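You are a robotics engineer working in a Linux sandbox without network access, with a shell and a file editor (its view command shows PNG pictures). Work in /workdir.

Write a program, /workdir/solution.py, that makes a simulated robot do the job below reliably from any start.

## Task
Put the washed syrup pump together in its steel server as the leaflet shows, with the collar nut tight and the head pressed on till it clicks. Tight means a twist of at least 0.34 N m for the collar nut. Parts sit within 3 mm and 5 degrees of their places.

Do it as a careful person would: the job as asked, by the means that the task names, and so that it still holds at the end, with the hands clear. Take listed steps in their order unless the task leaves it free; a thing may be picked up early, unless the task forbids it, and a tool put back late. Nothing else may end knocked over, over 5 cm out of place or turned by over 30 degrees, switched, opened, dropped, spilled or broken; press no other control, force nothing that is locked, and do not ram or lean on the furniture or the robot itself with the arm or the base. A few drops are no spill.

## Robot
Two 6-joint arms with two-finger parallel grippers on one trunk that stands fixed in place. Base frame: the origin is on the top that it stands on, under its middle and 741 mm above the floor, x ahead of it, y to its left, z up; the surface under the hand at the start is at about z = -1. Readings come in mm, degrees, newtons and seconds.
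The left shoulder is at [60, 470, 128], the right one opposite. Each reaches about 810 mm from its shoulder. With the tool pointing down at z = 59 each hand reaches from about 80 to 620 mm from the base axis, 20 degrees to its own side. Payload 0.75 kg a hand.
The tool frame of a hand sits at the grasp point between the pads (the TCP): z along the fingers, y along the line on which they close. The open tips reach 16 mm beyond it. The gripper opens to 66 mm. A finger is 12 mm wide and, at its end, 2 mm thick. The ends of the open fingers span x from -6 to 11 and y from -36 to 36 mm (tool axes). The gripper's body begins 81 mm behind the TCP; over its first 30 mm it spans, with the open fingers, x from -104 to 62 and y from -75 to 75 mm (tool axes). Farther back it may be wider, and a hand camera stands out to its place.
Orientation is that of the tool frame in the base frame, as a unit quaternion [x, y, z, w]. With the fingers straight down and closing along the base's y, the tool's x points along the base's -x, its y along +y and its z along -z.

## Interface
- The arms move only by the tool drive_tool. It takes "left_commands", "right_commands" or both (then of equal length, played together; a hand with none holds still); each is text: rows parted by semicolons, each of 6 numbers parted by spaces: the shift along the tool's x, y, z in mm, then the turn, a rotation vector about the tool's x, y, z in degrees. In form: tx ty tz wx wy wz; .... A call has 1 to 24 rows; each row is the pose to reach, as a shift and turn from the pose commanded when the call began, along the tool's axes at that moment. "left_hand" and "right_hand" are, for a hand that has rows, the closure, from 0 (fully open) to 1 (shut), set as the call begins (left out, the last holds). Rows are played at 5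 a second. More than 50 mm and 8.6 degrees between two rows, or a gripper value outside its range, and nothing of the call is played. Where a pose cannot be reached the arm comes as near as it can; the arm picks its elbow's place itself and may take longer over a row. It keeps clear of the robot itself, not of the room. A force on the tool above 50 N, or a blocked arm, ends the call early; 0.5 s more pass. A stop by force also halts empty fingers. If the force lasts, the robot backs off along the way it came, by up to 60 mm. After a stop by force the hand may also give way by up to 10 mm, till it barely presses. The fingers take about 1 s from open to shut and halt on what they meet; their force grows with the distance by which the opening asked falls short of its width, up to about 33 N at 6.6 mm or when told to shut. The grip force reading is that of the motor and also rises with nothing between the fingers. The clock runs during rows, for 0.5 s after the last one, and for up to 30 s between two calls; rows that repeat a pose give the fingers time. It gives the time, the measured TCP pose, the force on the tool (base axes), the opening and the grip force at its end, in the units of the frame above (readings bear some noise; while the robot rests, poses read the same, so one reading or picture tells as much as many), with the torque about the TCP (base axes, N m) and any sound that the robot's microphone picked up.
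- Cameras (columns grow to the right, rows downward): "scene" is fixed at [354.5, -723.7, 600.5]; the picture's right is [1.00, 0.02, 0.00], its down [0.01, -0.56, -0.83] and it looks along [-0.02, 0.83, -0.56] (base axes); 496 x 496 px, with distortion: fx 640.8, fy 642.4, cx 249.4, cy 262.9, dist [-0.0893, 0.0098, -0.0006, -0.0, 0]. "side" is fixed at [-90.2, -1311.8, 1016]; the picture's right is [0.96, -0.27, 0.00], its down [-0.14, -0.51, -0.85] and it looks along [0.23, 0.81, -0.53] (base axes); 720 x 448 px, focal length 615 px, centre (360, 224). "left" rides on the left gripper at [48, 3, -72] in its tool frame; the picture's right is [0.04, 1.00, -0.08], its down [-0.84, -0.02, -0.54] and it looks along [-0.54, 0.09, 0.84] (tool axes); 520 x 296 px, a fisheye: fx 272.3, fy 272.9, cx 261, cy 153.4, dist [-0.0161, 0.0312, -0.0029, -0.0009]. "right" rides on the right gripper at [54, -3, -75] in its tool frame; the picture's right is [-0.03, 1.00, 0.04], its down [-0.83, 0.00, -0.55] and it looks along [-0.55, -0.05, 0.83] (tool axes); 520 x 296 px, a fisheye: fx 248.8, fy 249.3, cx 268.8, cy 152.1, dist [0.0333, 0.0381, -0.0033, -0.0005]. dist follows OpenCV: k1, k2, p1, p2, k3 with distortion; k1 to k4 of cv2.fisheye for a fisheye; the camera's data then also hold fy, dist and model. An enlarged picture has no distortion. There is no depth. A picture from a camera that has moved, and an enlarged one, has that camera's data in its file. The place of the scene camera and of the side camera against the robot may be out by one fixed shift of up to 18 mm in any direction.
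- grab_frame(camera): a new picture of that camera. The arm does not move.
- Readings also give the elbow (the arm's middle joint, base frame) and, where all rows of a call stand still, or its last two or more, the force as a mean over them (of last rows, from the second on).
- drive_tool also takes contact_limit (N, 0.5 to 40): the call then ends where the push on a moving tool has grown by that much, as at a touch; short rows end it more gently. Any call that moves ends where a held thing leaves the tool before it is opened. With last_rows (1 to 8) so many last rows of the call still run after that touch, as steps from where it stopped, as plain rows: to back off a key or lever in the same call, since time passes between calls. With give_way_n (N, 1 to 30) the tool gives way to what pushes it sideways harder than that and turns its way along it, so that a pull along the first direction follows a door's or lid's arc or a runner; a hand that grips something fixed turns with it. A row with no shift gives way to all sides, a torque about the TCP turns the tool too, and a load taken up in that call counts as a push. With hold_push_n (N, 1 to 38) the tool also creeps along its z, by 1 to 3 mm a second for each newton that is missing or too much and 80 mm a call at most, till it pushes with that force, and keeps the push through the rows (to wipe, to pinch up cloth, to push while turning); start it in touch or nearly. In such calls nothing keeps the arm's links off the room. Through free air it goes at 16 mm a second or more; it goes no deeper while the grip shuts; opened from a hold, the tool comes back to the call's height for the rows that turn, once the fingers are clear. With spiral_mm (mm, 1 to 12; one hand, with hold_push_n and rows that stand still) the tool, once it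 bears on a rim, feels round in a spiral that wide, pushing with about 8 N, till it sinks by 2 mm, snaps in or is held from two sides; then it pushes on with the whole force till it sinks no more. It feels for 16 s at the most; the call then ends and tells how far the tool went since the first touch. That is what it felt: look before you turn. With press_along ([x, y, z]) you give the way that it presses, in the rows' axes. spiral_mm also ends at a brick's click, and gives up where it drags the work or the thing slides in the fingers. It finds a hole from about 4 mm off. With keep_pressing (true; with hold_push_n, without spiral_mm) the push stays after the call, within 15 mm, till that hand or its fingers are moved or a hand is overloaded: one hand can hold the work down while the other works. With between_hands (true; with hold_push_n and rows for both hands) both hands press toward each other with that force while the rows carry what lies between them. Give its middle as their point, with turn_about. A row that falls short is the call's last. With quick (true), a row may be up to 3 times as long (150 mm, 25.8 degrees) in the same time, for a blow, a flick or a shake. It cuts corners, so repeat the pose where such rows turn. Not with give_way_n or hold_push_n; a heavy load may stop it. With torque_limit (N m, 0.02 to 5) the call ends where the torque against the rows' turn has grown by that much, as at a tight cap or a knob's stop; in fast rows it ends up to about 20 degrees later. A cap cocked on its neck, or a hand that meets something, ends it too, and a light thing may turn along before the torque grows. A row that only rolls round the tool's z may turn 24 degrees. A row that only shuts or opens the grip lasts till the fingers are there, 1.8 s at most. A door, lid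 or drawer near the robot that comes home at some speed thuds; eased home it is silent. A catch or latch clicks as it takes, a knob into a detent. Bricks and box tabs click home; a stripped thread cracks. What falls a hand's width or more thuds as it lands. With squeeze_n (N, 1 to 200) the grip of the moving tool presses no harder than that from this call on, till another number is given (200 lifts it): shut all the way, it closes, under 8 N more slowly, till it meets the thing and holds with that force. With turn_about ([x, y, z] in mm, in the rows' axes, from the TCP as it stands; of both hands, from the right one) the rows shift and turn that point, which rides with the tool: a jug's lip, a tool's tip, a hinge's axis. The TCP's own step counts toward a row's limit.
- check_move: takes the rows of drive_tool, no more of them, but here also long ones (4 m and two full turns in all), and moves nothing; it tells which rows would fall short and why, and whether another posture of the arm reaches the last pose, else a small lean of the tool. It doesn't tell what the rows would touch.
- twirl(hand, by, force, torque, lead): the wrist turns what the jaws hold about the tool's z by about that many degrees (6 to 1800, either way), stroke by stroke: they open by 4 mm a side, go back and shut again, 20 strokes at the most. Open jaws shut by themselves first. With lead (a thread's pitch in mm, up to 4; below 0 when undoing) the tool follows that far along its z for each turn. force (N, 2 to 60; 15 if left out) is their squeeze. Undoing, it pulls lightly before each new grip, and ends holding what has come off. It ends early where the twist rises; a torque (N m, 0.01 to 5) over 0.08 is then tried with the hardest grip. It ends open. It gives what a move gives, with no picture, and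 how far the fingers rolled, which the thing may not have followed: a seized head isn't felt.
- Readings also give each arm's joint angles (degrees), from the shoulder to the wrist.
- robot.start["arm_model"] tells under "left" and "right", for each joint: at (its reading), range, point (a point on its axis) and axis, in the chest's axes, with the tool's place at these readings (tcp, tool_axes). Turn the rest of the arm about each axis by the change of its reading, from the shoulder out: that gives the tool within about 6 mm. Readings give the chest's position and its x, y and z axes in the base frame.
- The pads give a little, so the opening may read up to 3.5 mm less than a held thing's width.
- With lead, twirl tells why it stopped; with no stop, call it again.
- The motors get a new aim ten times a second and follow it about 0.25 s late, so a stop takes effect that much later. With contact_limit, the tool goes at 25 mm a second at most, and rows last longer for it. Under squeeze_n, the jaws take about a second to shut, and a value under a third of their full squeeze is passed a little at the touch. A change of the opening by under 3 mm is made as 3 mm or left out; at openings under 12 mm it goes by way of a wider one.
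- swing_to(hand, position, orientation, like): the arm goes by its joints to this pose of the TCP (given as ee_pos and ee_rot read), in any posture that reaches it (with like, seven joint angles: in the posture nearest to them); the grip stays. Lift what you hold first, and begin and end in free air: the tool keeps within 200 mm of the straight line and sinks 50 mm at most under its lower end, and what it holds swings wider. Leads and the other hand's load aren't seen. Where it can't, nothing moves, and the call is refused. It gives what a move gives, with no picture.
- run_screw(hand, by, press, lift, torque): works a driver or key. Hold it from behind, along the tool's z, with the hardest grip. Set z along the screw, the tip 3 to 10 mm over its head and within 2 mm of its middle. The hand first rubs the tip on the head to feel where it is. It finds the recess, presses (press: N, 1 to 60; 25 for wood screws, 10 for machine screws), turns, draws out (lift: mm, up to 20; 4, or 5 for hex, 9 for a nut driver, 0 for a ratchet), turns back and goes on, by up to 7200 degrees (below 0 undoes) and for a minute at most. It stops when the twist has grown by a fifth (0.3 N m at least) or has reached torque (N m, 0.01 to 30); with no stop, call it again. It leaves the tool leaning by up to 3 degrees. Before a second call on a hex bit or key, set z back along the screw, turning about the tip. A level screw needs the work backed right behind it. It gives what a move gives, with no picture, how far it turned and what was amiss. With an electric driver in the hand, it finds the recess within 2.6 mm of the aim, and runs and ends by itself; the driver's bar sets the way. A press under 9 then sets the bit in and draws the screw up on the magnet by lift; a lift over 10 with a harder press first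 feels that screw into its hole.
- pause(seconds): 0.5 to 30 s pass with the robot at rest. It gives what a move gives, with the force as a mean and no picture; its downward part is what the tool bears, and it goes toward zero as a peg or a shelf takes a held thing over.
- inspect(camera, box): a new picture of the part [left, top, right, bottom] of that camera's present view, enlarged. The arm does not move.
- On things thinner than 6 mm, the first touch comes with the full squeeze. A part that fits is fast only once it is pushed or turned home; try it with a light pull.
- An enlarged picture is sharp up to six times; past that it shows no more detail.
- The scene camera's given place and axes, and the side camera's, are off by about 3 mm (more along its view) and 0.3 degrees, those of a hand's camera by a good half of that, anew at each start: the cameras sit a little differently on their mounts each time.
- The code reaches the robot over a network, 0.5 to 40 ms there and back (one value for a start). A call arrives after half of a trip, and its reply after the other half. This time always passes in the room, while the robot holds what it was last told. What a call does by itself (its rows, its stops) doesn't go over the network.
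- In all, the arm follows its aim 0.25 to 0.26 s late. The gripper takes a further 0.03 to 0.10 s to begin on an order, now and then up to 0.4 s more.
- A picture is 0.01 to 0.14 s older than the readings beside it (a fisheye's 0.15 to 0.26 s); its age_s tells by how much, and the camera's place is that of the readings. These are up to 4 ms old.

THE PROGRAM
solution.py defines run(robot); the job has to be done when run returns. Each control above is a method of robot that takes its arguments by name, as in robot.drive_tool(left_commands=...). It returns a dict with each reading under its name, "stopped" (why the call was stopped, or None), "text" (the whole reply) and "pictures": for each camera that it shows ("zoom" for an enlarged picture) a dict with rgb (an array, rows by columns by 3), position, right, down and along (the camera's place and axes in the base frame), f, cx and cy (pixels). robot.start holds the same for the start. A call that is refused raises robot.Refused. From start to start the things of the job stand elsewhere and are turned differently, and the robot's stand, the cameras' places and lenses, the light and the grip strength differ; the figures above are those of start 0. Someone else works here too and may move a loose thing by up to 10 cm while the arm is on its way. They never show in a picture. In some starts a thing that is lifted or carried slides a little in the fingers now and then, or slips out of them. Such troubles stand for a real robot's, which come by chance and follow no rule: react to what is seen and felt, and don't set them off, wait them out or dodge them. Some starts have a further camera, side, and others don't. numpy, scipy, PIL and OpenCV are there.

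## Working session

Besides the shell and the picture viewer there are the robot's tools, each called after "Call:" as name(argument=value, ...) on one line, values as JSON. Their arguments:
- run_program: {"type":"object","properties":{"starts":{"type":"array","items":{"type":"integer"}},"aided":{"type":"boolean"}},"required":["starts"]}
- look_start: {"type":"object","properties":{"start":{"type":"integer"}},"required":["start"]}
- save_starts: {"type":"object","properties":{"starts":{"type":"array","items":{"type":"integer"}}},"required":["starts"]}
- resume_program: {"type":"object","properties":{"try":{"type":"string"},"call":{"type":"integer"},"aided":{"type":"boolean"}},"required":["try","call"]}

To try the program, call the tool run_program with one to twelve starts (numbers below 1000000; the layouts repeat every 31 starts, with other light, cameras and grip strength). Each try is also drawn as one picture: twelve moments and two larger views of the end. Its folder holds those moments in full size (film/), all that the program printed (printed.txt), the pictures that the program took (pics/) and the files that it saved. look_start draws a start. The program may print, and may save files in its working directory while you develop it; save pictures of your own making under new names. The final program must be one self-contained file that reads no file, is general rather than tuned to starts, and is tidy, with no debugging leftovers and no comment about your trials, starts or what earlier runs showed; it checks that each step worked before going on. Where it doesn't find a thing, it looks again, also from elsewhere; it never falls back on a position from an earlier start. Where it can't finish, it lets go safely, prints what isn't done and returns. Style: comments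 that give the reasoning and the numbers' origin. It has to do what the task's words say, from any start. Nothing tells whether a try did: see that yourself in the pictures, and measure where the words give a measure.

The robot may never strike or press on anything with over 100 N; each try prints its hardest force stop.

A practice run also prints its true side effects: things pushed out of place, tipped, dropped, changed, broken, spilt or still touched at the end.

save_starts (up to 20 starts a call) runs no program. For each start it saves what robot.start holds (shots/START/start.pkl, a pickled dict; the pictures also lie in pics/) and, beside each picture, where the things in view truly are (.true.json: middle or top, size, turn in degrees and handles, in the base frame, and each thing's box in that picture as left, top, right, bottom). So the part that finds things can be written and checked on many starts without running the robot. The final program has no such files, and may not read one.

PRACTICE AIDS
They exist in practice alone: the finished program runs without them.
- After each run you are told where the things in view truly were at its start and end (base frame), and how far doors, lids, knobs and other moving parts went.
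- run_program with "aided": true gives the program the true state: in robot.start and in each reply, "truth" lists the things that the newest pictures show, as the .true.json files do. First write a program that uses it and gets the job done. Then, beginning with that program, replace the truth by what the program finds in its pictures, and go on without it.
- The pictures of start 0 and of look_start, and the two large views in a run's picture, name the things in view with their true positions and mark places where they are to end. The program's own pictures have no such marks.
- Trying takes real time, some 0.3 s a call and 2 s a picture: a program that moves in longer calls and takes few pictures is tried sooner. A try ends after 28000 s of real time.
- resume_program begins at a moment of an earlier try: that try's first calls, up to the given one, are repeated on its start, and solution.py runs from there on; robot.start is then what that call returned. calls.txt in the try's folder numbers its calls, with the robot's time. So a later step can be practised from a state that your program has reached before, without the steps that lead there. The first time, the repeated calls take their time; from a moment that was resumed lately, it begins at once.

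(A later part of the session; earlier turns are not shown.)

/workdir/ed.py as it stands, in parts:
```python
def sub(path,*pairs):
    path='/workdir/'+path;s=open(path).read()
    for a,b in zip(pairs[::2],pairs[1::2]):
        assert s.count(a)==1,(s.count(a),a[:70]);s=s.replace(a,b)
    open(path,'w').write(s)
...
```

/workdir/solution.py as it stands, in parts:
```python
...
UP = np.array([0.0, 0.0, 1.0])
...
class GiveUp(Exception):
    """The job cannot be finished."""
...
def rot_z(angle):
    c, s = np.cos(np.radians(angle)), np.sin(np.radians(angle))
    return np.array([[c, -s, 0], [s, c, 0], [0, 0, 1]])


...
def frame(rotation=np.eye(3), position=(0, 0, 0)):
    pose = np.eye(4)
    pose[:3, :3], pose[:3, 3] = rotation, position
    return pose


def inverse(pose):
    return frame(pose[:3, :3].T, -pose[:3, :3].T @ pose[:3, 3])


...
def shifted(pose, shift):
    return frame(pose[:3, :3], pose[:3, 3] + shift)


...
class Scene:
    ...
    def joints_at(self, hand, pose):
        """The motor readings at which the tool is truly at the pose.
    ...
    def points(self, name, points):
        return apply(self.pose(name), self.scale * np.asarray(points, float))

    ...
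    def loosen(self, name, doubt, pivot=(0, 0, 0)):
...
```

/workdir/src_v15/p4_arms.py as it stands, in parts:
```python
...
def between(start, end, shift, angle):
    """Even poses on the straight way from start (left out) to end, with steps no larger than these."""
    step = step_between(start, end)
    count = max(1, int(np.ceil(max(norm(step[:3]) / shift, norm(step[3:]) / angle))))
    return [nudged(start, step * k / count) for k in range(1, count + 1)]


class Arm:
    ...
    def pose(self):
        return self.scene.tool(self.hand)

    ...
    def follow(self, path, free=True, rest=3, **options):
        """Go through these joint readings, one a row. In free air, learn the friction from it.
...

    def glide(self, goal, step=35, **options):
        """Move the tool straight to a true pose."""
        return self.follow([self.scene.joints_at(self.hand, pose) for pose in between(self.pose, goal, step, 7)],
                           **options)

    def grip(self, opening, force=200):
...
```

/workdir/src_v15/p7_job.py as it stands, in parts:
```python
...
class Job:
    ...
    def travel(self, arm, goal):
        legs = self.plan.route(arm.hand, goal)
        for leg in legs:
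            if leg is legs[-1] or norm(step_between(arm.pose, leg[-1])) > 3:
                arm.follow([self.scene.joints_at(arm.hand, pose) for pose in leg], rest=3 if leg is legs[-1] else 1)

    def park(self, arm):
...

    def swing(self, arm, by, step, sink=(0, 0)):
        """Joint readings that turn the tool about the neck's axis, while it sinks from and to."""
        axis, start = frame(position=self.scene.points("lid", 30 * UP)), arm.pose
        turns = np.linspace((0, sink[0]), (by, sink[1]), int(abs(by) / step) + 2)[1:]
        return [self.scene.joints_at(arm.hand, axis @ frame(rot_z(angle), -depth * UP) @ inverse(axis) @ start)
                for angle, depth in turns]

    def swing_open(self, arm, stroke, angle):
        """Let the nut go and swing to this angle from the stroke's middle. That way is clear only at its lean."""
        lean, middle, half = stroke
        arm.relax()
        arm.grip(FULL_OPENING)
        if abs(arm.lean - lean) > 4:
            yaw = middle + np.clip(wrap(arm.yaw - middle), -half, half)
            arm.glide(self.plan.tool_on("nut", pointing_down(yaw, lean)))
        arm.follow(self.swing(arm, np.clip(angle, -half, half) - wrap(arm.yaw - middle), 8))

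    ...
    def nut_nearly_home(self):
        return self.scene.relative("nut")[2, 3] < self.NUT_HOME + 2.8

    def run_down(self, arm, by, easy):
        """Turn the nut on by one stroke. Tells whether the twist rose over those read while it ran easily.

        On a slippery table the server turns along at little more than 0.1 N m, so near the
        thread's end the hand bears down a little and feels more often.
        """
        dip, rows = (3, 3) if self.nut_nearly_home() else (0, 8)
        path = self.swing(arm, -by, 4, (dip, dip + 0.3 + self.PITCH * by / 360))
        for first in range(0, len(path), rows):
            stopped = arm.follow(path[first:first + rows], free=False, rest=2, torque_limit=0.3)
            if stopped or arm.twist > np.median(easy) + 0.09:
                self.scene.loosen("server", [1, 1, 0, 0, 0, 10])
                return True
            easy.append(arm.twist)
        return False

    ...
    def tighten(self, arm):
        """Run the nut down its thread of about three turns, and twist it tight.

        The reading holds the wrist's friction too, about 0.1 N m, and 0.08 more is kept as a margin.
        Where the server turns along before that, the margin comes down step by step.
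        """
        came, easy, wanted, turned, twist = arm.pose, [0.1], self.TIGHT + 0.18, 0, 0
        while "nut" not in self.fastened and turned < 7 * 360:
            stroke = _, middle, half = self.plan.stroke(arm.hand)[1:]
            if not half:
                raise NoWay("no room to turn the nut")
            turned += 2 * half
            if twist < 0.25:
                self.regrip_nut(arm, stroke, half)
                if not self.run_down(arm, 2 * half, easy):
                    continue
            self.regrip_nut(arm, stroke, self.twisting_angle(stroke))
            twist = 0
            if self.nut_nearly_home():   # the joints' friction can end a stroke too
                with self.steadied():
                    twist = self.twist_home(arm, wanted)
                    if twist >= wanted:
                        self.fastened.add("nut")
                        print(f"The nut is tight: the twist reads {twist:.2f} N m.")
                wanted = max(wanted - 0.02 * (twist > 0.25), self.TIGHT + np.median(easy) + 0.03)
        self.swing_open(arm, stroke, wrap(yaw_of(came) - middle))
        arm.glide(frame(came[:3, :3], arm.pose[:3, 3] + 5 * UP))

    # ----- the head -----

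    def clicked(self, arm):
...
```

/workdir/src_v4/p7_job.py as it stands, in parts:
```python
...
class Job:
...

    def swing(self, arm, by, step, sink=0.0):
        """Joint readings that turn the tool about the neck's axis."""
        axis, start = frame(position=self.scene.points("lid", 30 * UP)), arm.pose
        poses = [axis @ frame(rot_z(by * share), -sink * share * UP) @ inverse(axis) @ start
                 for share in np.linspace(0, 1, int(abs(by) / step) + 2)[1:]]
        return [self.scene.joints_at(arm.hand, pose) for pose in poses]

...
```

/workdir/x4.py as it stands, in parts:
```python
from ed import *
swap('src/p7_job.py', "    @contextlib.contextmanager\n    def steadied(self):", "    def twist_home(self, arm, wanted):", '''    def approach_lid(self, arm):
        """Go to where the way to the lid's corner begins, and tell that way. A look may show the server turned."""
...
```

```bash
cd /workdir && sed -n 1,330p src/p5_plan.py
```

```text
# ---------------------------------------------------------------------------------------------
# Planning: what is in the way, how to take a part, and how to get there
# ---------------------------------------------------------------------------------------------

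def block_points(low, high, spacing=14):
    """Points on the faces of a box."""
    axes = [np.linspace(a, b, int((b - a) / spacing) + 2) for a, b in zip(low, high)]
    grid = np.array(list(itertools.product(*axes)))
    return grid[np.any((grid == low) | (grid == high), axis=1)]


BODY_POINTS = np.vstack([block_points(*block) for block in GRIPPER_BLOCKS])


def finger_points(opening):
    points = []
    for side in (1, -1):
        for low, high in itertools.pairwise(finger_corners(opening, side)):
            cuts = np.linspace(low, high, int((low[0, 2] - high[0, 2]) / 7) + 2)
            points += [*cuts, *(cuts + np.roll(cuts, 1, axis=1)) / 2]
    return np.vstack(points)


def lowest_tip(pose, opening):
    return apply(pose, finger_points(opening))[:, 2].min()


class Unsurveyed:
    """Until the table has been seen, low things may stand anywhere and leaflets along its far side."""

    @staticmethod
    def distance(points):
        x, _, z = points.T
        return np.minimum(z - 110, np.maximum(440 - x, z - 285))


class Post:
    """An upright cylinder in the way."""

    def __init__(self, x, y, radius, top):
        self.middle, self.radius, self.top = np.array([x, y]), radius, top

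    def distance(self, points):
        return np.maximum(norm(points[:, :2] - self.middle, axis=1) - self.radius, points[:, 2] - self.top)


class TurningHand:
    """The room that a gripper takes while it turns the nut on by up to 24 degrees from this pose."""

    def __init__(self, pose):
        points = np.vstack([BODY_POINTS, finger_points(FULL_OPENING)])
        self.tree = KDTree(np.vstack([apply(frame(rot_z(-angle) @ pose[:3, :3], pose[:3, 3]), points)
                                      for angle in (0, 8, 16, 24)]))

    def distance(self, points):
        return self.tree.query(points, distance_upper_bound=70)[0] - 4   # the points lie some mm apart


class Grasp:
    """How a part is taken: across this width, with its axis at this height lying this far
    beyond the TCP, best at this lean of the tool, and with this squeeze. Lower down it may have a waist."""

    def __init__(self, width, height, depth, lean, force, waist=None):
        self.width, self.height, self.depth, self.lean, self.force = width, height, depth, lean, force
        self.waist = waist or width


GRASPS = {
    "server": Grasp(13.6, 84.0, 6.0, 10, 200),   # by a wall
    "lid": Grasp(43.4, 21.0, 9.0, 10, 200), "cylinder": Grasp(43.0, 95.5, 10.0, 15, 25, waist=35.3),
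    "ball": Grasp(12.7, 6.35, 12.0, 0, 15), "spring": Grasp(24.0, 35.0, 8.0, 15, 20),
    "plunger": Grasp(17.8, 91.0, 6.0, 15, 200), "nut": Grasp(54.6, 13.0, 9.0, 0, 200),
    "ring": Grasp(29.2, 7.0, 11.5, 5, 15), "head": Grasp(45.0, 21.5, 10.0, 10, 200, waist=31.3),
}


class Seat:
    """Where a part goes. Its own height `lip` passes the top of the part `mouth`, lined up to
    within `slack`. It is let go with its foot at the height `release` on its parent, or where it
    meets the force, and comes to rest at the height `rest`."""

    def __init__(self, mouth, lip, parent, release, rest, force=10, slack=0.5):
        self.mouth, self.lip, self.parent = mouth, lip, parent
        self.release, self.rest, self.force, self.slack = release, rest, force, slack


SEATS = {
    "lid": Seat("server", 0, "server", 86.0, 90.7),
    "cylinder": Seat("lid", 0, "lid", -58.5, -62.2),
    "inlet ball": Seat("cylinder", 0, "cylinder", 101.0, 5.7, slack=1.5),
    "spring": Seat("cylinder", 0, "cylinder", 80.0, 12.0, slack=0.9),
    "plunger": Seat("cylinder", 0, "cylinder", 51.0, 54.4),
    "nut": Seat("plunger", 18, "lid", 27.0, 25.5),
    "ring": Seat("plunger", 0, "nut", 27.0, 22.4),
    "outlet ball": Seat("plunger", 0, "plunger", 104.0, 87.6, slack=0.9),
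    "head": Seat("plunger", 0, "plunger", 83.0, 88.0, force=12),
}
STICKING = ("plunger", "head")
SQUARED = ("lid", "head")   # these have to lie square to the server


def grasp_of(name):
    return GRASPS[name.split()[-1]]


def pinched(name, held):
    """The point of a held part's axis that lies between the pads."""
    return apply(inverse(held), (PAD_X, 0, grasp_of(name).depth)) * UP


def wrong_way_up(name, held):
    """Whether a part is held by its foot, with its top pointing on along the fingers."""
    return name in UPENDING and tilt_of(held) < 50


class Planner:
    """Checks poses against the reach of the arms and against all that stands on the table."""

    LEANS = (0, 5, 10, 15, 20, 26, 32, 38)
    LOADS = (10.8, 11.3, 11.8)   # N m: what the shoulder surely lifts, and what it may if nothing else goes
    BACK_OFF = 45.0   # along the fingers: there the camera has the part in full view, and near
    NEAREST = 125     # least x at which a thing is left: clear of the table's edge and of the arms' feet

    def __init__(self, scene):
        self.scene = scene
        # The camera mast at the origin and the feet of the arms.
        self.fixtures = [Post(0, 0, 50, 1000), *(Post(*SHOULDER[hand][:2], 75, 100) for hand in HANDS)]
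        self.clutter, self.most_load = Unsurveyed, self.LOADS[0]
        self.failed = []   # grips that went wrong: (hand, pose)

    def distance(self, points, but=(), brush=0):
        """From each point to the nearest thing, the table and things in the hands aside.

        The relief is only a hull round the things; it counts as thinner by brush.
        """
        gap = np.full(len(points), 60.0)
        low, high = points.min(axis=0) - 60, points.max(axis=0) + 60
        for name, parent in self.scene.parent.items():
            if name not in but and parent not in HANDS:
                pose, shape = self.scene.pose(name), shape_of(name)
                if np.all(pose[:3, 3] > low - 105) and np.all(pose[:3, 3] < high + 105):
                    gap = np.minimum(gap, shape.distance(apply(inverse(pose), points) / self.scene.scale))
        for post in self.fixtures:
            gap = np.minimum(gap, post.distance(points))
        return np.minimum(gap, self.clutter.distance(points) + brush)

    def room(self, hand, pose, opening, touching=(), load=None, doubt=6):
        """The least gap around gripper, forearm and load; the named parts do not count.

        What is far from the fingertips is known less well and counts as nearer by the doubt.
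        With a doubt below zero, the fingers may brush the relief.
        """
        elbow, wrist, _ = arm_points(hand, joints_for(hand, pose))
        near = finger_points(opening) if load is None else np.vstack([finger_points(opening), load])
        body = apply(pose, BODY_POINTS)
        return min(self.distance(apply(pose, near), touching, max(0, -doubt)).min(),
                   self.distance(body, touching).min() - max(doubt, -2), body[:, 2].min() - self.scene.table - 6,
                   self.distance(np.linspace(wrist, elbow, 8)).min() - 32 - doubt)

    def strain(self, hand, poses, holding=None):
        """How awkward the poses are for the arm: 0 is easy, and beyond its range infinite."""
        q = np.array([self.scene.joints_at(hand, pose) for pose in poses])
        spare = np.minimum(q - JOINT_LOW, JOINT_HIGH - q).min()
        load = max(shoulder_load(joints, weight_of(holding)) for joints in q)
        if spare < 0 or load > self.most_load:
            return np.inf
        return max(0, 1 - spare / 15) ** 2 + (abs(q[:, 3]).max() / 70) ** 2 + max(0, load - 9.3) ** 2

    def tool_at(self, name, place, axes):
        """The tool's pose when it holds the part upright with its foot at the place. Its tips stay off the table."""
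        grasp = grasp_of(name)
        pose = frame(axes, place + grasp.height * self.scene.scale * UP - axes @ (PAD_X, 0, grasp.depth))
        tips = np.vstack([finger_corners(self.opening_for(name), side)[0] for side in (1, -1)])
        return shifted(pose, max(0, self.scene.table + 1.5 - apply(pose, tips)[:, 2].min()) * UP)

    def tool_on(self, name, axes, at=0):
        """The tool's pose for taking a part where it is, this far (in the part's axes) from the usual point."""
        up = grasp_of(name).height * UP
        return self.tool_at(name, self.scene.points(name, at + up) - self.scene.scale * up, axes)

    def hold_on(self, name, axes, at):
        """The part's pose in the tool's frame once it is taken so."""
        return inverse(self.tool_on(name, axes, at)) @ self.scene.pose(name)

    def opening_for(self, name):
        return min(FULL_OPENING, grasp_of(name).width + 18)

    def pick_cost(self, hand, name, pose, doubt=6):
        """How hard it is to come to this pose with open fingers, and to lift a part from there."""
        back = shifted(pose, -self.BACK_OFF * pose[:3, 2])
        poses = [pose, nudged(pose, step_between(pose, back) / 2), back, shifted(pose, 40 * UP)]
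        if not in_range(self.scene.joints_at(hand, pose)):
            return np.inf
        room = np.inf
        for pose in poses:
            room = min(room, self.room(hand, pose, self.opening_for(name), self.scene.stack(name), doubt=doubt))
            if room < 2:
                return np.inf
        return self.strain(hand, poses, name) + 6 / (room - 1)

    def entry_place(self, name, above=0.0):
        """Where a part's foot is when it is about to enter."""
        seat = SEATS[name]
        return self.scene.points(seat.mouth, shape_of(seat.mouth).height * UP) + (above - seat.lip) * UP

    def release_place(self, name):
        return self.scene.points(SEATS[name].parent, SEATS[name].release * UP)

    def head_place(self):
        """Where the head's foot is in the finished pump, with the plunger upright."""
        rise = sum(SEATS[name].rest for name in ("cylinder", "plunger", "head"))
        return self.scene.pose("lid")[:3, 3] + self.scene.scale * rise * UP

    def place_cost(self, hand, name, yaw, lean):
        places = self.entry_place(name, 14 + SEATS[name].lip), self.release_place(name)
        poses = [self.tool_at(name, place, pointing_down(yaw, lean)) for place in places]
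        cost = self.strain(hand, poses, name) if -15 < lean < 46 else np.inf   # or a push would tip it in the grip
        if cost < np.inf:
            room = min(self.room(hand, pose, self.opening_for(name), PARTS) for pose in poses)
            cost += np.inf if room < 5 else 6 / (room - 1)
        return cost

    def yaws(self, hand, place, step=15):
        return heading(place - SHOULDER[hand]) + np.arange(-120, 121, step)

    def approaches(self, hand, name, step, leans):
        """The tool axes and points that suit a part's shape, each with a cost for not being the best."""
        pose, grasp = self.scene.pose(name), grasp_of(name)
        if not 60 < tilt_of(pose) < 120:
            at = (pose[2, 2] < 0) * (6 - grasp.height) * UP   # upended, it is taken by its foot
            for yaw, lean in itertools.product(self.yaws(hand, pose[:3, 3], step), leans):
                spout = abs(wrap(heading(pose[:, 0]) - yaw, 180)) * (name == "head")   # it stays between the fingers
                if spout < 52:
                    yield pointing_down(yaw, lean), at, ((lean - grasp.lean) / 22) ** 2 + 3 * (spout > 32)
            return
        # Toppled, it is the easier to stand up the nearer its top it is held, and the more the tool leans
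        # that way. The tool may also roll round it, as long as the upper fingertip gets past its axis.
        most = np.degrees(np.arcsin(2 * (TOPPLED[name][1] - 8) / self.opening_for(name)))
        over_spout, rolls = (27 * np.sign(pose[2, 1]), [0]) if name == "head" else (0, np.linspace(-most, most, 5))
        for flip, lean, roll, down in itertools.product((0, 180), range(-30, 41, 10), rolls,
                                                        np.arange(0, max(1, grasp.height - 15), 24)):
            level = pointing_down(heading(pose[:, 2]) + flip, lean if flip else -lean)
            cost = ((90 - lean) / 60) ** 2 + (roll / 25) ** 2 + down / 40
            yield turn((over_spout + roll) * pose[:3, 2]) @ level, -down * UP, cost

    def grips(self, name, tight=True):
        """All ways to take a part where it is: (cost, hand, axes, point), the best first.

        In a tight corner the search gets finer and gives up the safety margins step by step.
        """
        ways = []
        for step, leans, doubt in ((15, self.LEANS, 6), (4, range(-10, 45, 2), -2), (8, self.LEANS, -10)):
            for hand in HANDS:
                for axes, at, cost in self.approaches(hand, name, step, leans):
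                    pose = self.tool_on(name, axes, at)
                    cost += (self.pick_cost(hand, name, pose, doubt)
                             + (wrap(yaw_of(pose) - heading(pose[:3, 3] - SHOULDER[hand])) / 150) ** 2
                             + sum(2 for who, was in self.failed if who == hand
                                   and norm((pose - was)[:3, 3]) < 15 and abs(wrap(yaw_of(pose) - yaw_of(was))) < 20))
                    if cost < np.inf:
                        ways.append((cost, hand, axes, at))
            if ways or not tight:
                break
        return sorted(ways, key=lambda way: way[0])

    def grip_cost(self, name):
        """How hard it is to take a part with all margins kept; 10 if that cannot be done."""
        ways = self.grips(name, tight=False) if name in self.scene.parent else []
        return min([10] + [way[0] for way in ways])

    def blocker(self, name):
        """Another loose part without which this one could be taken, or None."""
        before = self.scene.snapshot()
        for other in PARTS[1:]:
            if other != name and self.scene.parent.get(other) == "table":
                self.scene.forget(other)
                freed = self.grip_cost(name) < 10
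                self.scene.revert(before)
                if freed:
                    return other
        return None

    def rehearse(self, names, shift):
        """How hard each of these parts will be to take at its turn, with the server shifted so."""
        scene, before, costs = self.scene, self.scene.snapshot(), {}
        scene.nominal["server"] = shifted(scene.nominal["server"], shift)
        for name, seat in SEATS.items():
            if name in names:
                costs[name] = self.grip_cost(name)
            scene.put(name, seat.parent, frame(position=seat.rest * UP), [0] * 6)
        scene.revert(before)
        return costs

    def handles(self, hand, shift):
        """By what the server can be dragged: the part, its point, the tool's yaw, and a cost.

        Of the open server the leading wall is best, since it then trails straight behind. The closed one
        is held by the pump's neck, with one finger ahead of the other so that it cannot tip.
        """
        pose = self.scene.pose("server")
        neck = next((name for name in ("nut", "cylinder", "lid") if name in self.scene.pinned), None)
        if neck:
            return [(neck, 0, yaw, (wrap(yaw + 90 - heading(shift), 180) / 30) ** 2)
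                    for yaw in self.yaws(hand, pose[:3, 3])]
        walls = circle(53.8, 0, 4)
        return [("server", middle, heading(out) + flip, -0.5 * unit(out) @ unit(shift))
                for middle, out in zip(walls, walls @ pose[:3, :3].T) for flip in (90, -90)]

    def drag_grip(self, shift):
        """The best way to drag the server: cost, the part to hold, hand, tool axes and point."""
        ways = []
        for hand, lean in itertools.product(HANDS, self.LEANS):
            for name, at, yaw, cost in self.handles(hand, shift):
                axes = pointing_down(yaw, lean)
                cost += sum(self.pick_cost(hand, "server", shifted(self.tool_on(name, axes, at), way))
                            for way in (0, shift))
                ways.append((cost + (lean / 25) ** 2, name, hand, axes, at))
        return min(ways, key=lambda way: way[0])

    def server_shift(self):
        """How to shift the server if it shuts a part in, or None."""
        scene, stack, pose = self.scene, self.scene.stack("server"), self.scene.pose("server")
        near = [name for name in scene.parent if name not in stack and norm((scene.pose(name) - pose)[:3, 3]) < 260]
        now = self.rehearse(near, 0)
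        shut_in = [name for name in now if now[name] == 10 and self.rehearse([name], 1000 * UP)[name] < 10]
        if not shut_in:
            return None
        skin = np.vstack([scene.points("server", SHAPES["server"].skin) + z * UP for z in (5, 20)])
```

```bash
cd /workdir && sed -n 330,570p src/p5_plan.py; cat t30.py; cat e25.py; cat full.py; cat devtail.py
```

```text
        skin = np.vstack([scene.points("server", SHAPES["server"].skin) + z * UP for z in (5, 20)])
        least, shifts = min(5, self.distance(skin, stack).min() - 1), [(sum(now.values()), None)]
        for shift in np.vstack([circle(radius, 0, 12) for radius in (25, 45, 70, 95)]) @ pose[:3, :3].T:
            room = min(self.distance(skin + share * shift, stack, brush=5).min() for share in np.linspace(0.1, 1, 10))
            if room > least and pose[0, 3] + shift[0] > self.NEAREST:
                # From 520 mm on, the nearer hand has to lean to reach the pump.
                far = max(0, min(norm((pose[:3, 3] + shift - SHOULDER[hand])[:2]) for hand in HANDS) - 520)
                cost = self.drag_grip(shift)[0] / 4 + (far / 50) ** 2 + norm(shift) / 150 + max(0, 17 - room) / 3
                if cost < 10 and min(self.rehearse(shut_in, shift).values()) < 10:
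                    shifts.append((cost + sum(self.rehearse(near, shift).values()), shift))
        return min(shifts, key=lambda pair: pair[0])[1]

    def place_yaw(self, hand, name, lean, twist):
        """The best yaw of the tool at the seat, with its cost. Twist is the part's yaw less the tool's."""
        server = self.scene.pose("server")
        outward = heading(server[:3, 3] - SHOULDER[hand])
        if name in SQUARED:
            yaws = outward + wrap(heading(server[:, 0]) - twist - outward + np.arange(0, 360, 90))
        else:
            yaws = self.yaws(hand, server[:3, 3])
        return min((self.place_cost(hand, name, yaw, lean) + ((yaw - outward) / 100) ** 2, yaw) for yaw in yaws)

    def direct(self, name):
        """The best way for one hand to take a part and seat it, or None."""
        best, known = (np.inf, None), {}
        for cost, hand, *way in self.grips(name):
            if cost > best[0]:
                break
            hold = tuple(np.rint(lean_and_twist(self.hold_on(name, *way))) * (1, name in SQUARED))
            if (hand, hold) not in known:
                known[hand, hold] = self.place_yaw(hand, name, *hold)[0]
            best = min(best, (cost + known[hand, hold], (hand, *way)), key=lambda pair: pair[0])
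        return best[1]

    def free_spots(self, name):
        """Places on the table with room for a part, those handiest for both arms first. With each
        come the points round it where something stands."""
        grid, shape = table_grid((40, -520), (660, 520), 4, self.scene.table), shape_of(name)
        gaps = np.min([self.distance(grid.reshape(-1, 3) + height * UP, (name,)) for height in (5, 20)], axis=0)
        free = gaps.reshape(grid.shape[:2]) > 3
        room = 4 * cv2.distanceTransform(np.uint8(free), cv2.DIST_L2, 5)
        spots, spare = grid[::4, ::4].reshape(-1, 3), room[::4, ::4].ravel() - shape.girth
        farthest = np.max([norm((spots - SHOULDER[hand])[:, :2], axis=1) for hand in HANDS], axis=0)
        cost = np.maximum(farthest, 520) / 40 + 40 / np.maximum(spare, 1) + np.maximum(200 - spots[:, 0], 0) / 60
        usable = (spare > 7) & (spots[:, 0] > self.NEAREST)
        for spot in spots[usable][np.argsort(cost[usable])]:
            yield spot, grid[~free][norm(grid[~free] - spot, axis=1) < max(shape.radius, shape.height / 2) + 20]

    def stand_for(self, hand, name, held, may_lie=True):
        """Where on the table to put a part that is held so, to be seated from there; or None.

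        A toppled part that this grip cannot stand up is laid where a better grip can be had.
        """
        scene, (lean, twist) = self.scene, lean_and_twist(held)
        spout = wrap(twist + 180 * (lean < 0)) * (name == "head")
        rolled = frame(rot_z(np.sign(spout) * SPOUT_ROLL - spout))

        def rated(spot, around, yaw, lying):
            rest = toppled(name, scene.scale, np.sign(lean)) @ rolled if lying else np.eye(4)
            stand = frame(rot_z(yaw), (*spot[:2], 0)) @ rest
            pose = shifted(holder(held, stand), scene.table * UP)
            gap = shape_of(name).distance(apply(inverse(pose @ held), around + 10 * UP)).min(initial=20)
            if gap < 7:
                return np.inf, stand
            outward = heading(spot - SHOULDER[hand])
            askew = wrap(heading(-stand[:, 2]) - outward) / 50 if lying else (yaw - outward) / 150
            return self.pick_cost(hand, name, pose) + 10 / gap + askew ** 2, stand

        before, awkward = scene.snapshot(), []
        try:
            for lying in (False, True) if may_lie and name in TOPPLED and abs(lean) > 45 else (False,):
                for spot, around in itertools.islice(self.free_spots(name), 70):
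                    least, stand = min((rated(spot, around, yaw, lying) for yaw in self.yaws(hand, spot)),
                                       key=lambda pair: pair[0])
                    scene.put(name, "table", holder(held, stand) @ held, [0] * 6)
                    if least < np.inf and len(awkward) < 10 and (lying or self.direct(name)):
                        if (cost := self.grip_cost(name)) < 2.5:
                            return stand
                        if not lying:
                            awkward.append((least + cost, stand))
                if awkward:
                    return min(awkward, key=lambda pair: pair[0])[1]
        finally:
            scene.revert(before)
        return None

    def relay(self, name):
        """The best way to take a part that has to go by a free spot or from hand to hand, or None."""
        tried = set()
        for may_lie, (_, hand, *way) in itertools.product((False, True), self.grips(name)):
            held = self.hold_on(name, *way)
            kind = may_lie, hand, round(lean_and_twist(held)[0])
            if wrong_way_up(name, held) or kind not in tried and self.stand_for(hand, name, held, may_lie) is not None:
                return hand, *way
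            tried.add(kind)
        return None

    def handover(self, giver, taker, name):
        """Where one hand holds out an upended part, high over all things, and the other's axes against the part's."""
        def cost(hand, pose):
            return self.strain(hand, [pose, pose @ frame(position=-75 * UP)])

        held, across, ways = self.scene.relative(name), heading(SHOULDER[taker] - SHOULDER[giver]), []
        middle = apply(held, grasp_of(name).height * UP)
        between_fingers = heading(held[1]) * (name != "head")   # the giver's fingers, or the spout
        grips = [pointing_down(between_fingers + yaw, lean) for yaw in (-20, 0, 20, 160, 180, 200) for lean in (0, 15)]
        for x, swing, lean, roll in itertools.product((280, 380), (-20, 0, 20), range(60, 121, 15), range(-90, 91, 45)):
            offer = frame(pointing_down(across + swing, lean) @ rot_z(roll), (x, 0, 370))
            for grip in grips if cost(giver, offer) < np.inf else []:
                axes = held[:3, :3] @ grip
                pose = offer @ frame(axes, middle - axes @ (PAD_X, 0, grasp_of(name).depth))
                ways.append((cost(giver, offer) + cost(taker, pose), offer, grip))
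        least, *way = min(ways, key=lambda way: way[0])
        if least == np.inf:
            raise NoWay(f"the hands cannot pass the {name} on")
        return way

    def way_for(self, name):
        """The hand, tool axes and point with which to take a part."""
        for load in self.LOADS:
            self.most_load = load
            if way := self.direct(name) or self.relay(name):
                return way
        raise GiveUp(f"no hand can bring the {name} to the server")

    def viewpoint(self, hand, point, overhead):
        """A pose from which the hand's camera sees a point, aslant or from straight above; or None."""
        poses = []
        distances, leans = ((120, 150), (-12, -20)) if overhead else ((170, 200), (0, 12, 30))
        for distance, lean, swing in itertools.product(distances, leans, range(-165, 166, 15)):
            axes = pointing_down(heading(point - SHOULDER[hand]) + swing, lean)
            eye = frame(axes) @ self.scene.mount[hand]
            pose = frame(axes, point + distance * (UP if overhead else -eye[:3, 2]) - eye[:3, 3])
            cost = self.strain(hand, [pose]) + abs(swing) / 150 + distance / 100 + 5 * (lean > 20)
            if cost < np.inf and self.room(hand, pose, FULL_OPENING) > 12:
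                poses.append((cost, pose))
        return min(poses, key=lambda pair: pair[0], default=(0, None))[1]

    def stroke(self, hand):
        """How the hand best swings round the nut: a cost, then the lean, the middle yaw and the swing either way.

        Some reach is kept in hand: the server slides as it is twisted, and a stretched arm presses unevenly.
        """
        place, strokes = self.scene.pose("nut")[:3, 3], [(np.inf, 0, 0, 0)]
        slide = 6 * unit(place - SHOULDER[hand])
        for lean in self.LEANS:
            def free(yaw):
                pose = self.tool_on("nut", pointing_down(yaw, lean))
                return (self.strain(hand, [pose, shifted(pose, slide)]) < 1.5
                        and self.room(hand, pose, FULL_OPENING, PARTS) > 8)

            elbow = self.scene.joints_at(hand, self.tool_on("nut", pointing_down(heading(slide), lean)))[2]
            for is_free, yaws in itertools.groupby(self.yaws(hand, place), free):
                yaws = list(yaws)
                half = min(90, (yaws[-1] - yaws[0]) / 2)
                if is_free and len(yaws) > 2:
                    strokes.append((lean + 600 / half + 0.8 * max(0, 50 - elbow), lean, np.mean(yaws), half))
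        return min(strokes)

    @contextlib.contextmanager
    def minding(self, obstacle):
        self.fixtures.append(obstacle)
        try:
            yield
        finally:
            self.fixtures.pop()

    def steadying(self, hand):
        """Poses by which the fingertips come from afar to bear on a corner of the lid, or None.

        The hand leans far back there, so that the other one has room at the nut.
        """
        ways, stack = [], self.scene.stack("server")
        corners = self.scene.points("lid", circle(65, 10, 8)[1::2])
        for corner, lean, swing in itertools.product(corners, range(40, 71, 5), range(-36, 37, 12)):
            outward = corner - SHOULDER[hand]
            axes = pointing_down(heading(outward) + swing, lean)
            over = frame(axes, corner - axes @ FINGER_OUTLINE[2, 0] + 12 * UP)
            afar = frame(pointing_down(heading(outward) + swing, 35), over[:3, 3] - 140 * axes[:, 2] - 30 * UP)
            way = [afar, *between(afar, over, 30, 7), shifted(over, -12 * UP)]
            cost = self.strain(hand, way[-1:]) + norm(outward) / 100
            if cost < np.inf and (room := min(self.room(hand, pose, 0, stack) for pose in way)) > 6:
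                ways.append((cost + self.strain(hand, way) + 40 / room, way))
        cost, way = min(ways, key=lambda pair: pair[0], default=(np.inf, None))
        return way if cost < np.inf else None

    def load_points(self, hand):
        name = self.scene.held_by(hand)
        return None if name is None else apply(self.scene.relative(name), self.scene.scale * shape_of(name).skin)

    def within_reach(self, hand, pose):
        """The pose, drawn in or pushed out as far as the arm's reach demands, and tilted as its wrist does."""
        outward = unit((pose[:3, 3] - SHOULDER[hand]) * (1, 1, 0))
        postures = (self.scene.joints_at(hand, shifted(pose, shift * outward))
                    for shift in sorted(range(-240, 241, 10), key=abs))
        spare = (0, 0, 6)   # at its limit the elbow is only 4 mm from full stretch
        q = next((q for q in postures if in_range(q[:3] - spare)), self.scene.joints_at(hand, pose))
        return self.scene.tool(hand, np.clip(q, JOINT_LOW, JOINT_HIGH))

    def carry_cost(self, hand, pose):
        room = self.room(hand, pose, self.scene.opening[hand], load=self.load_points(hand))
        return min(self.strain(hand, [pose], self.scene.held_by(hand)), 10) + 30 / max(room, 1)

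    def route(self, hand, goal):
        """Poses up, round the shoulder and down to the goal, no higher than needed."""
        start, load = self.scene.tool(hand), self.load_points(hand)
        opening = self.scene.opening[hand]
        wanted = min(22, *(self.room(hand, pose, opening, load=load) - 2 for pose in (start, goal)))
        high_rooms = [self.room(hand, shifted(pose, 250 * UP), opening, load=load) - 2 for pose in (start, goal)]

        def spare_across(pose):
            """The arm trails its rows and cuts corners, so this leg needs more room, unless it ends by a tall thing."""
            needs = [room + 0.3 * norm((pose - end)[:2, 3]) for room, end in zip(high_rooms, (start, goal))]
            return self.room(hand, pose, opening, load=load) - min(22, *needs)

        best = (-np.inf, None)
        for height in np.arange(min(start[2, 3], goal[2, 3]), 430, 25):
            tops = [self.within_reach(hand, shifted(pose, max(0, height - pose[2, 3]) * UP)) for pose in (start, goal)]
            across = [self.within_reach(hand, pose) for pose in arc(hand, *tops)]
            legs = [between(start, tops[0], 30, 7), across, between(tops[1], goal, 30, 7)]
            upright = min(self.room(hand, pose, opening, load=load) for pose in legs[0] + legs[2])
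            lowest = min(apply(pose, finger_points(opening) if load is None else load)[:, 2].min() for pose in across)
            spare = min(upright - wanted, *map(spare_across, across), lowest - self.scene.table - 35)
            best = max(best, (spare, legs), key=lambda pair: pair[0])
            if spare >= 0:
                break
        if best[0] < -14:
            raise NoWay(f"no clear way for the {hand} hand")
        return best[1]


def arc(hand, start, end):
    """Poses between two others as the joints turn evenly, at most about 38 mm and 7 degrees apart."""
    def poses(count):
        return [forward(hand, q) for q in np.linspace(joints_for(hand, start), joints_for(hand, end), count + 1)]

    steps = np.array([step_between(*pair) for pair in itertools.pairwise(poses(6))])
    return poses(int(6 * max(norm(steps[:, :3], axis=1).max() / 38, norm(steps[:, 3:], axis=1).max() / 7)) + 1)[1:]
import sys,os,glob
os.makedirs('/tmp/mock',exist_ok=True);os.chdir('/tmp/mock')
exec(''.join(open(f).read() for f in sorted(glob.glob('/workdir/src/p*.py')))+open('/workdir/devtail.py').read())
class Z: n=0
ROBOT[0]=Z
def load(run):
    f=open(f'/workdir/runs/{run}/log.pkl','rb')
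    while True:
        try: yield pickle.load(f)
        except Exception: break
def dec(p): return p if p['rgb'].ndim==3 else dict(p,rgb=cv2.imdecode(p['rgb'],cv2.IMREAD_COLOR))
def survey_views(run):
    job=restore(None,run+'/ck_lid.pkl');n=int([l for l in open(f'/workdir/runs/{run}/dev.txt') if l.startswith('CK lid')][0].split()[-1]);V=[]
    for i,(name,kw,r) in zip(range(n+1),load(run)):
        if 'left_ee_pos' in r: last=r
        if name=='grab_frame':
            c=kw['camera'];V.append(View(job.scene,Picture(c,dec(r["pictures"][c]),joints_for(c,read_pose(last,c)) if c in HANDS else None),None,job.eyes.table_tones[c]))
    return job,V
_rd=Job.run_down;CNT=[0]
def rd(self,arm,by,easy):
    CNT[0]+=1
    if CNT[0]>8: raise GiveUp('enough')
    return _rd(self,arm,by,easy)
Job.run_down=rd
_rec=Job.recover;K=[0]
def rec(self,trouble):
    if isinstance(trouble,NoWay): K[0]+=1;save(self,f'noway{K[0]}');import traceback;dlog(''.join(traceback.format_tb(trouble.__traceback__)[-4:]))
    _rec(self,trouble)
Job.recover=rec
_p2=Job.persist
def p2(self,step,name=None):
    if name=='inlet ball' and self.scene.pose('server')[1,3]<0: raise GiveUp('enough')
    _p2(self,step,name)
Job.persist=p2
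_run=run
def run(robot): _run(Logged(robot))
_run=run
def run(robot): _run(Logged(robot))
# ---- dev only ----
import pickle, sys, time, os
sys.path.insert(0, '/workdir')
np.set_printoptions(precision=2, suppress=True, linewidth=200)
def dlog(*a):
    with open('dev.txt','a') as f: print(*a,file=f)
class Logged:
    def __init__(s, robot):
        s.robot, s.start, s.Refused, s.n = robot, robot.start, robot.Refused, 0
        s.f = open('log.pkl', 'wb'); s.last = robot.start; s.put('start', {}, robot.start)
    def put(s, name, kw, r):
        r = dict(r)
        if r.get('pictures'):
            r['pictures'] = {k: dict(p, rgb=cv2.imencode('.png', np.asarray(p['rgb']))[1]) for k, p in r['pictures'].items()}
        pickle.dump((name, kw, r), s.f); s.f.flush()
    def __getattr__(s, name):
        def call(**kw):
            s.n += 1
            try: r = getattr(s.robot, name)(**kw)
            except s.Refused as e:
                s.put(name, kw, {'refused': str(e)}); raise
            s.put(name, kw, r); s.last = r
            if r.get('heard') or r.get('stopped'): dlog(f'#{s.n} heard',r.get('heard'),'stopped',(r.get('stopped') or '')[:110])
            return r
        return call
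NAME={'syrup server':'server','server lid':'lid','pump cylinder':'cylinder','pump spring':'spring','pump plunger':'plunger','collar nut':'nut','portion ring':'ring','pump head':'head'}
def tr(robot,name):
    k={v:k for k,v in NAME.items()}.get(name,'valve ball')
    return [(t['centre'],t['yaw'],t['tilt'],t['foot_top_z']) for t in robot.last.get('truth',[]) if t['name']==k]
def terr(robot,name,pose):
    return min([norm((np.array(c)+(rot_z(y)@[0,24,0] if name=='head' else 0)-pose[:3,3])[:2]) for c,y,_,_ in tr(robot,name)],default=999)
def overlay(scene,picture,r,n):
    im=picture.rgb.copy()
    for k in r:
        o,P,N,c=scene.samples(picture,k,scene.state if r[k] or r[k].state is None else r[k].state)
        if not len(P): continue
        u=picture.project(P);d,f=picture.nearest_edge(u,N,2.0)
        for a,ok in zip(u,f&(abs(d)<1.3)): cv2.circle(im,tuple(int(v) for v in np.round(a*8)),7,((0,255,0) if r[k] else (255,255,0)) if ok else (255,0,255),-1,cv2.LINE_AA,3)
    cv2.imwrite(f'v{n:04d}.jpg',im[...,::-1],[1,92])
LAST={}
_see=Scene.see
def see(self,picture,name,**k):
    f=_see(self,picture,name,**k);LAST.update(fit=f,picture=picture);return f
Scene.see=see
_see_all=Eyes.see_all
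def see_all(self,picture,named=()):
    r=_see_all(self,picture,named);n=self.robot.n
    dlog(f'  #{n}',picture.camera[0],' '.join(f"{k[:3]}:{100*f.share:.0f}/{f.samples}/{f.surprise:.1f}{'' if f else '!'}" for k,f in r.items() if f.samples or k in named))
    overlay(self.scene,picture,r,n);return r
Eyes.see_all=see_all
_confirm=Eyes.confirm
def confirm(self,view,name,pose,anew):
    LAST.clear();e=terr(self.robot,name,pose@frame(position=shape_of(name).height/2*UP));r=_confirm(self,view,name,pose,anew);f=LAST.get('fit',Fit())
    sc=[a for a,p in view.cache if p is pose]
    dlog(f'  #{self.robot.n} confirm',view.picture.camera,name.replace(' ','_'),int(anew),'lying'*int(tilt_of(pose)>45),f'score {sc[0]:.2f} err {e:.0f} share {f.share:.2f} n {f.samples} sur {f.surprise:.1f}',r)
    if LAST and r: overlay(self.scene,LAST['picture'],{name:f},self.robot.n)
    return r
Eyes.confirm=confirm
_sightings=View.best_poses
def sightings(self,name,*a):
    self.cache=_sightings(self,name,*a);return self.cache
View.best_poses=sightings
class _P(pickle.Pickler):
    def persistent_id(s,o):
        if isinstance(o,Logged): return 'robot'
        if isinstance(o,type) and globals().get(o.__name__) is o and o.__module__==Job.__module__: return o.__name__
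def save(job,tag):
    """checkpoint for resume_program"""
    import gzip
    with gzip.open(f'ck_{tag}.pkl','wb',1) as f: _P(f).dump(job)
    dlog('CK',tag,'call',ROBOT[0].n)
def restore(robot,path):
    import glob,gzip
    R=robot and Logged(robot)
    class U(pickle.Unpickler):
        def persistent_load(s,k): return R if k=='robot' else globals()[k]
    job=U(gzip.open(glob.glob('/workdir/runs/'+path)[0])).load()
    if R:
        for a in job.arms.values(): a.reply=robot.start
    return job
def relief_picture(job,path='relief.png'):
    r=job.plan.clutter;im=cv2.applyColorMap(np.uint8(np.sqrt(r.heights/300)*255),cv2.COLORMAP_TURBO);im=cv2.resize(im,None,fx=2.5,fy=2.5,interpolation=0)
    for n in job.scene.parent:
        for p in (job.eyes.skin(n)-r.grid[0,0]+2.5)/2: im[int(p[0]),int(p[1])]=255
    cv2.imwrite(path,im[::-1,::-1])
def _trace(cls,name,show=lambda s,a,r:''):
    f=getattr(cls,name)
    def g(self,*a,**k):
        t=time.process_time()
        try: r=f(self,*a,**k)
        except Trouble as e: dlog(f'#{ROBOT[0].n}',name,'raised',repr(e)[:120]);raise
        dlog(f'#{ROBOT[0].n}',name,*[x for x in a if isinstance(x,str)],show(self,a,r),f'cpu{time.process_time()-t:.0f}' if time.process_time()-t>8 else '');return r
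    setattr(cls,name,g)
ROBOT=[None]
_li=Logged.__init__
def li(s,robot): _li(s,robot);ROBOT[0]=s
Logged.__init__=li
def _rel(job,n):
    p=inverse(job.scene.pose('server'))@job.scene.pose(n)
    return f"z {job.scene.relative(n)[2,3]:.1f} off {p[:2,3]} tilt {tilt_of(p):.1f} yaw {wrap(heading(p[:,0]),90):.1f}"
def _off(job,n):
    d=job.scene.points(n,SEATS[n].lip*UP)-job.plan.entry_place(n,SEATS[n].lip)
    return rot_z(job.arm.yaw).T@d
_trace(Planner,'server_shift',lambda s,a,r:r)
def _way(r): return r and (r[0],round(yaw_of(r[1])),round(180-tilt_of(r[1])),round(r[2][2]))
for _n in('direct','relay'): _trace(Planner,_n,lambda s,a,r:_way(r))
_trace(Planner,'steadying',lambda s,a,r:r and (r[-1][:3,3].round(),round(yaw_of(r[-1])),round(180-tilt_of(r[-1])),s.scene.joints_at(a[0],r[-1]).round()))
_trace(Planner,'stroke',lambda s,a,r:np.round(r))
_trace(Planner,'stand_for',lambda s,a,r:None if r is None else (r[:3,3].round(),round(yaw_of(r)),round(tilt_of(r))))
_trace(Arm,'press',lambda s,a,r:f"firm {r} miss {s.miss(a[0],(0,0,0))} F {s.reply[s.hand+'_force']}")
_trace(Job,'take',lambda s,a,r:f"open {s.arm.opening} lean/twist {np.round(s.lean_and_twist(a[0]),1)} mid {apply(s.scene.relative(a[0]),grasp_of(a[0]).height*s.scene.scale*UP)}")
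_trace(Job,'check_mouth',lambda s,a,r:f"off {_off(s,a[1])} tilt {tilt_of(s.scene.pose(a[1])):.1f} lean {s.lean_and_twist(a[1])[0]:.1f} mid {apply(s.scene.relative(a[1]),grasp_of(a[1]).height*s.scene.scale*UP)}")
_trace(Job,'regrip_nut',lambda s,a,r:_rel(s,'nut')+f" server {heading(s.scene.pose('server')[:,0]):.1f} open {s.arm.opening}")
_trace(Job,'check_seat',lambda s,a,r:_rel(s,a[0])+f" seated {s.seated(a[0])} TRUE {tr(ROBOT[0],a[0])}")
_trace(Job,'twist_home',lambda s,a,r:f"M {r:.2f}")
_trace(Planner,'handover',lambda s,a,r:(s.scene.joints_at(a[0],r[0]).round(),r[0][:3,3],round(yaw_of(r[1])),round(180-tilt_of(r[1]))))
_trace(Job,'turn_over',lambda s,a,r:f"open {s.arm.opening} lean/twist {np.round(s.lean_and_twist(a[0]),1)} mid {apply(s.scene.relative(a[0]),grasp_of(a[0]).height*s.scene.scale*UP)}")
_trace(Job,'bears_out',lambda s,a,r:r and (s.scene.pose(a[0])[:3,3],round(tilt_of(s.scene.pose(a[0])))))
for _n in('make_room','drag_server','set_down','find','enter','press_on_top','fetch','seat','overview'): _trace(Job,_n,lambda s,a,r:'' if r is None else r)
_trace(Job,'measure',lambda s,a,r:f'{r} '+_rel(s,a[0]))
_recover=Job.recover
def recover(self,trouble):
    name=self.scene.held_by(self.arm.hand)
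    print(f'#{ROBOT[0].n}',name,'TROUBLE',str(trouble)[:90]);dlog('TROUBLE',name,trouble);_recover(self,trouble)
Job.recover=recover
_persist=Job.persist
def persist(self,step,name=None):
    if name is None: return _persist(self,step)
    save(self,name.replace(' ',''))
    if name=='lid': relief_picture(self);print('missing',[n for n in PARTS if n not in self.scene.parent]) if len(self.scene.parent)<10 else 0
    _persist(self,step,name)
    if name=='head': print('DONE calls',ROBOT[0].n,'cpu',round(time.process_time()),_rel(self,'head'))
Job.persist=persist
def go_on(robot,path,name,last='head'):
    job=restore(robot,f"{path}/ck_{name.replace(' ','')}.pkl")
    for n in PARTS[PARTS.index(name):PARTS.index(last)+1]: job.persist(job.install,n)
    job.leave()
```

```bash
cd /workdir && cat > /tmp/ed1.py <<'EOF'
import sys; sys.path.insert(0,'/workdir')
from ed import *
sub('src/p4_arms.py', '''    def glide(self, goal, step=35, **options):
        """Move the tool straight to a true pose."""
        return self.follow([self.scene.joints_at(self.hand, pose) for pose in between(self.pose, goal, step, 7)],
                           **options)
''', '''    def trace(self, poses, **options):
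        """Move the tool through these true poses, one a row."""
        return self.follow([self.scene.joints_at(self.hand, pose) for pose in poses], **options)

    def glide(self, goal, step=35, **options):
        """Move the tool straight to a true pose."""
        return self.trace(between(self.pose, goal, step, 7), **options)
''')
sub('src/p7_job.py', '''                arm.follow([self.scene.joints_at(arm.hand, pose) for pose in leg], rest=3 if leg is legs[-1] else 1)
''', '''                arm.trace(leg, rest=3 if leg is legs[-1] else 1)
''',
'''    def swing(self, arm, by, step, sink=(0, 0)):
        """Joint readings that turn the tool about the neck's axis, while it sinks from and to."""
        axis, start = frame(position=self.scene.points("lid", 30 * UP)), arm.pose
        turns = np.linspace((0, sink[0]), (by, sink[1]), int(abs(by) / step) + 2)[1:]
        return [self.scene.joints_at(arm.hand, axis @ frame(rot_z(angle), -depth * UP) @ inverse(axis) @ start)
                for angle, depth in turns]
''', '''    def swing(self, arm, by, step, sink=0.0):
        """Poses that turn the tool about the neck's axis, while it sinks by so much."""
        axis, start = frame(position=self.scene.points("lid", 30 * UP)), arm.pose
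        return [axis @ frame(rot_z(angle), -depth * UP) @ inverse(axis) @ start
                for angle, depth in np.linspace((0, 0), (by, sink), int(abs(by) / step) + 2)[1:]]
''',
'''        arm.follow(self.swing(arm, np.clip''', '''        arm.trace(self.swing(arm, np.clip''',
'''        On a slippery table the server turns along at little more than 0.1 N m, so near the
        thread's end the hand bears down a little and feels more often.
        """
        dip, rows = (3, 3) if self.nut_nearly_home() else (0, 8)
        path = self.swing(arm, -by, 4, (dip, dip + 0.3 + self.PITCH * by / 360))
        for first in range(0, len(path), rows):
            stopped = arm.follow(path[first:first + rows], free=False, rest=2, torque_limit=0.3)
            if stopped or arm.twist > np.median(easy) + 0.09:
                self.scene.loosen("server", [1, 1, 0, 0, 0, 10])
                return True
            easy.append(arm.twist)
''', '''        The hand keeps bearing down with about 8 N, at some 4 N a millimetre: if it rose on its way round,
        it would lift the lid and walk the server about. On a slippery table the server turns along at
        little more than 0.1 N m, so near the thread's end the hand feels more often.
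        """
        dip, rows = (3, 3) if self.nut_nearly_home() else (2, 4)
        path = self.swing(arm, -by, 4, self.PITCH * by / 360)
        for first in range(0, len(path), rows):
            poses = [shifted(pose, -dip * UP) for pose in path[first:first + rows]]
            if arm.trace(poses, free=False, rest=2, torque_limit=0.3) or arm.twist > np.median(easy) + 0.09:
                self.scene.loosen("server", [1, 1, 0, 0, 0, 10])
                return True
            easy.append(arm.twist)
            dip = np.clip(dip + np.clip((8 - arm.push) / 4, -1, 2), -2, 10)
''',
'''        while "nut" not in self.fastened and turned < 7 * 360:
''', '''        while "nut" not in self.fastened and turned < 10 * 360:
''',
'''        arm.glide(frame(came[:3, :3], arm.pose[:3, 3] + 5 * UP))
''', '''        arm.glide(frame(came[:3, :3], arm.pose[:3, 3] + 5 * UP))
        if "nut" not in self.fastened:
            raise GiveUp("the nut does not get tight")
''')
EOF
python3 /tmp/ed1.py && python3 build.py final && python3 -c "import ast;ast.parse(open('solution.py').read())" && python3 -m pyflakes solution.py; grep -n "\.swing(" solution.py
```

```text
2592:        arm.trace(self.swing(arm, np.clip(angle, -half, half) - wrap(arm.yaw - middle), 8))
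2615:        path = self.swing(arm, -by, 4, self.PITCH * by / 360)
python3.13: No module named pyflakes
```

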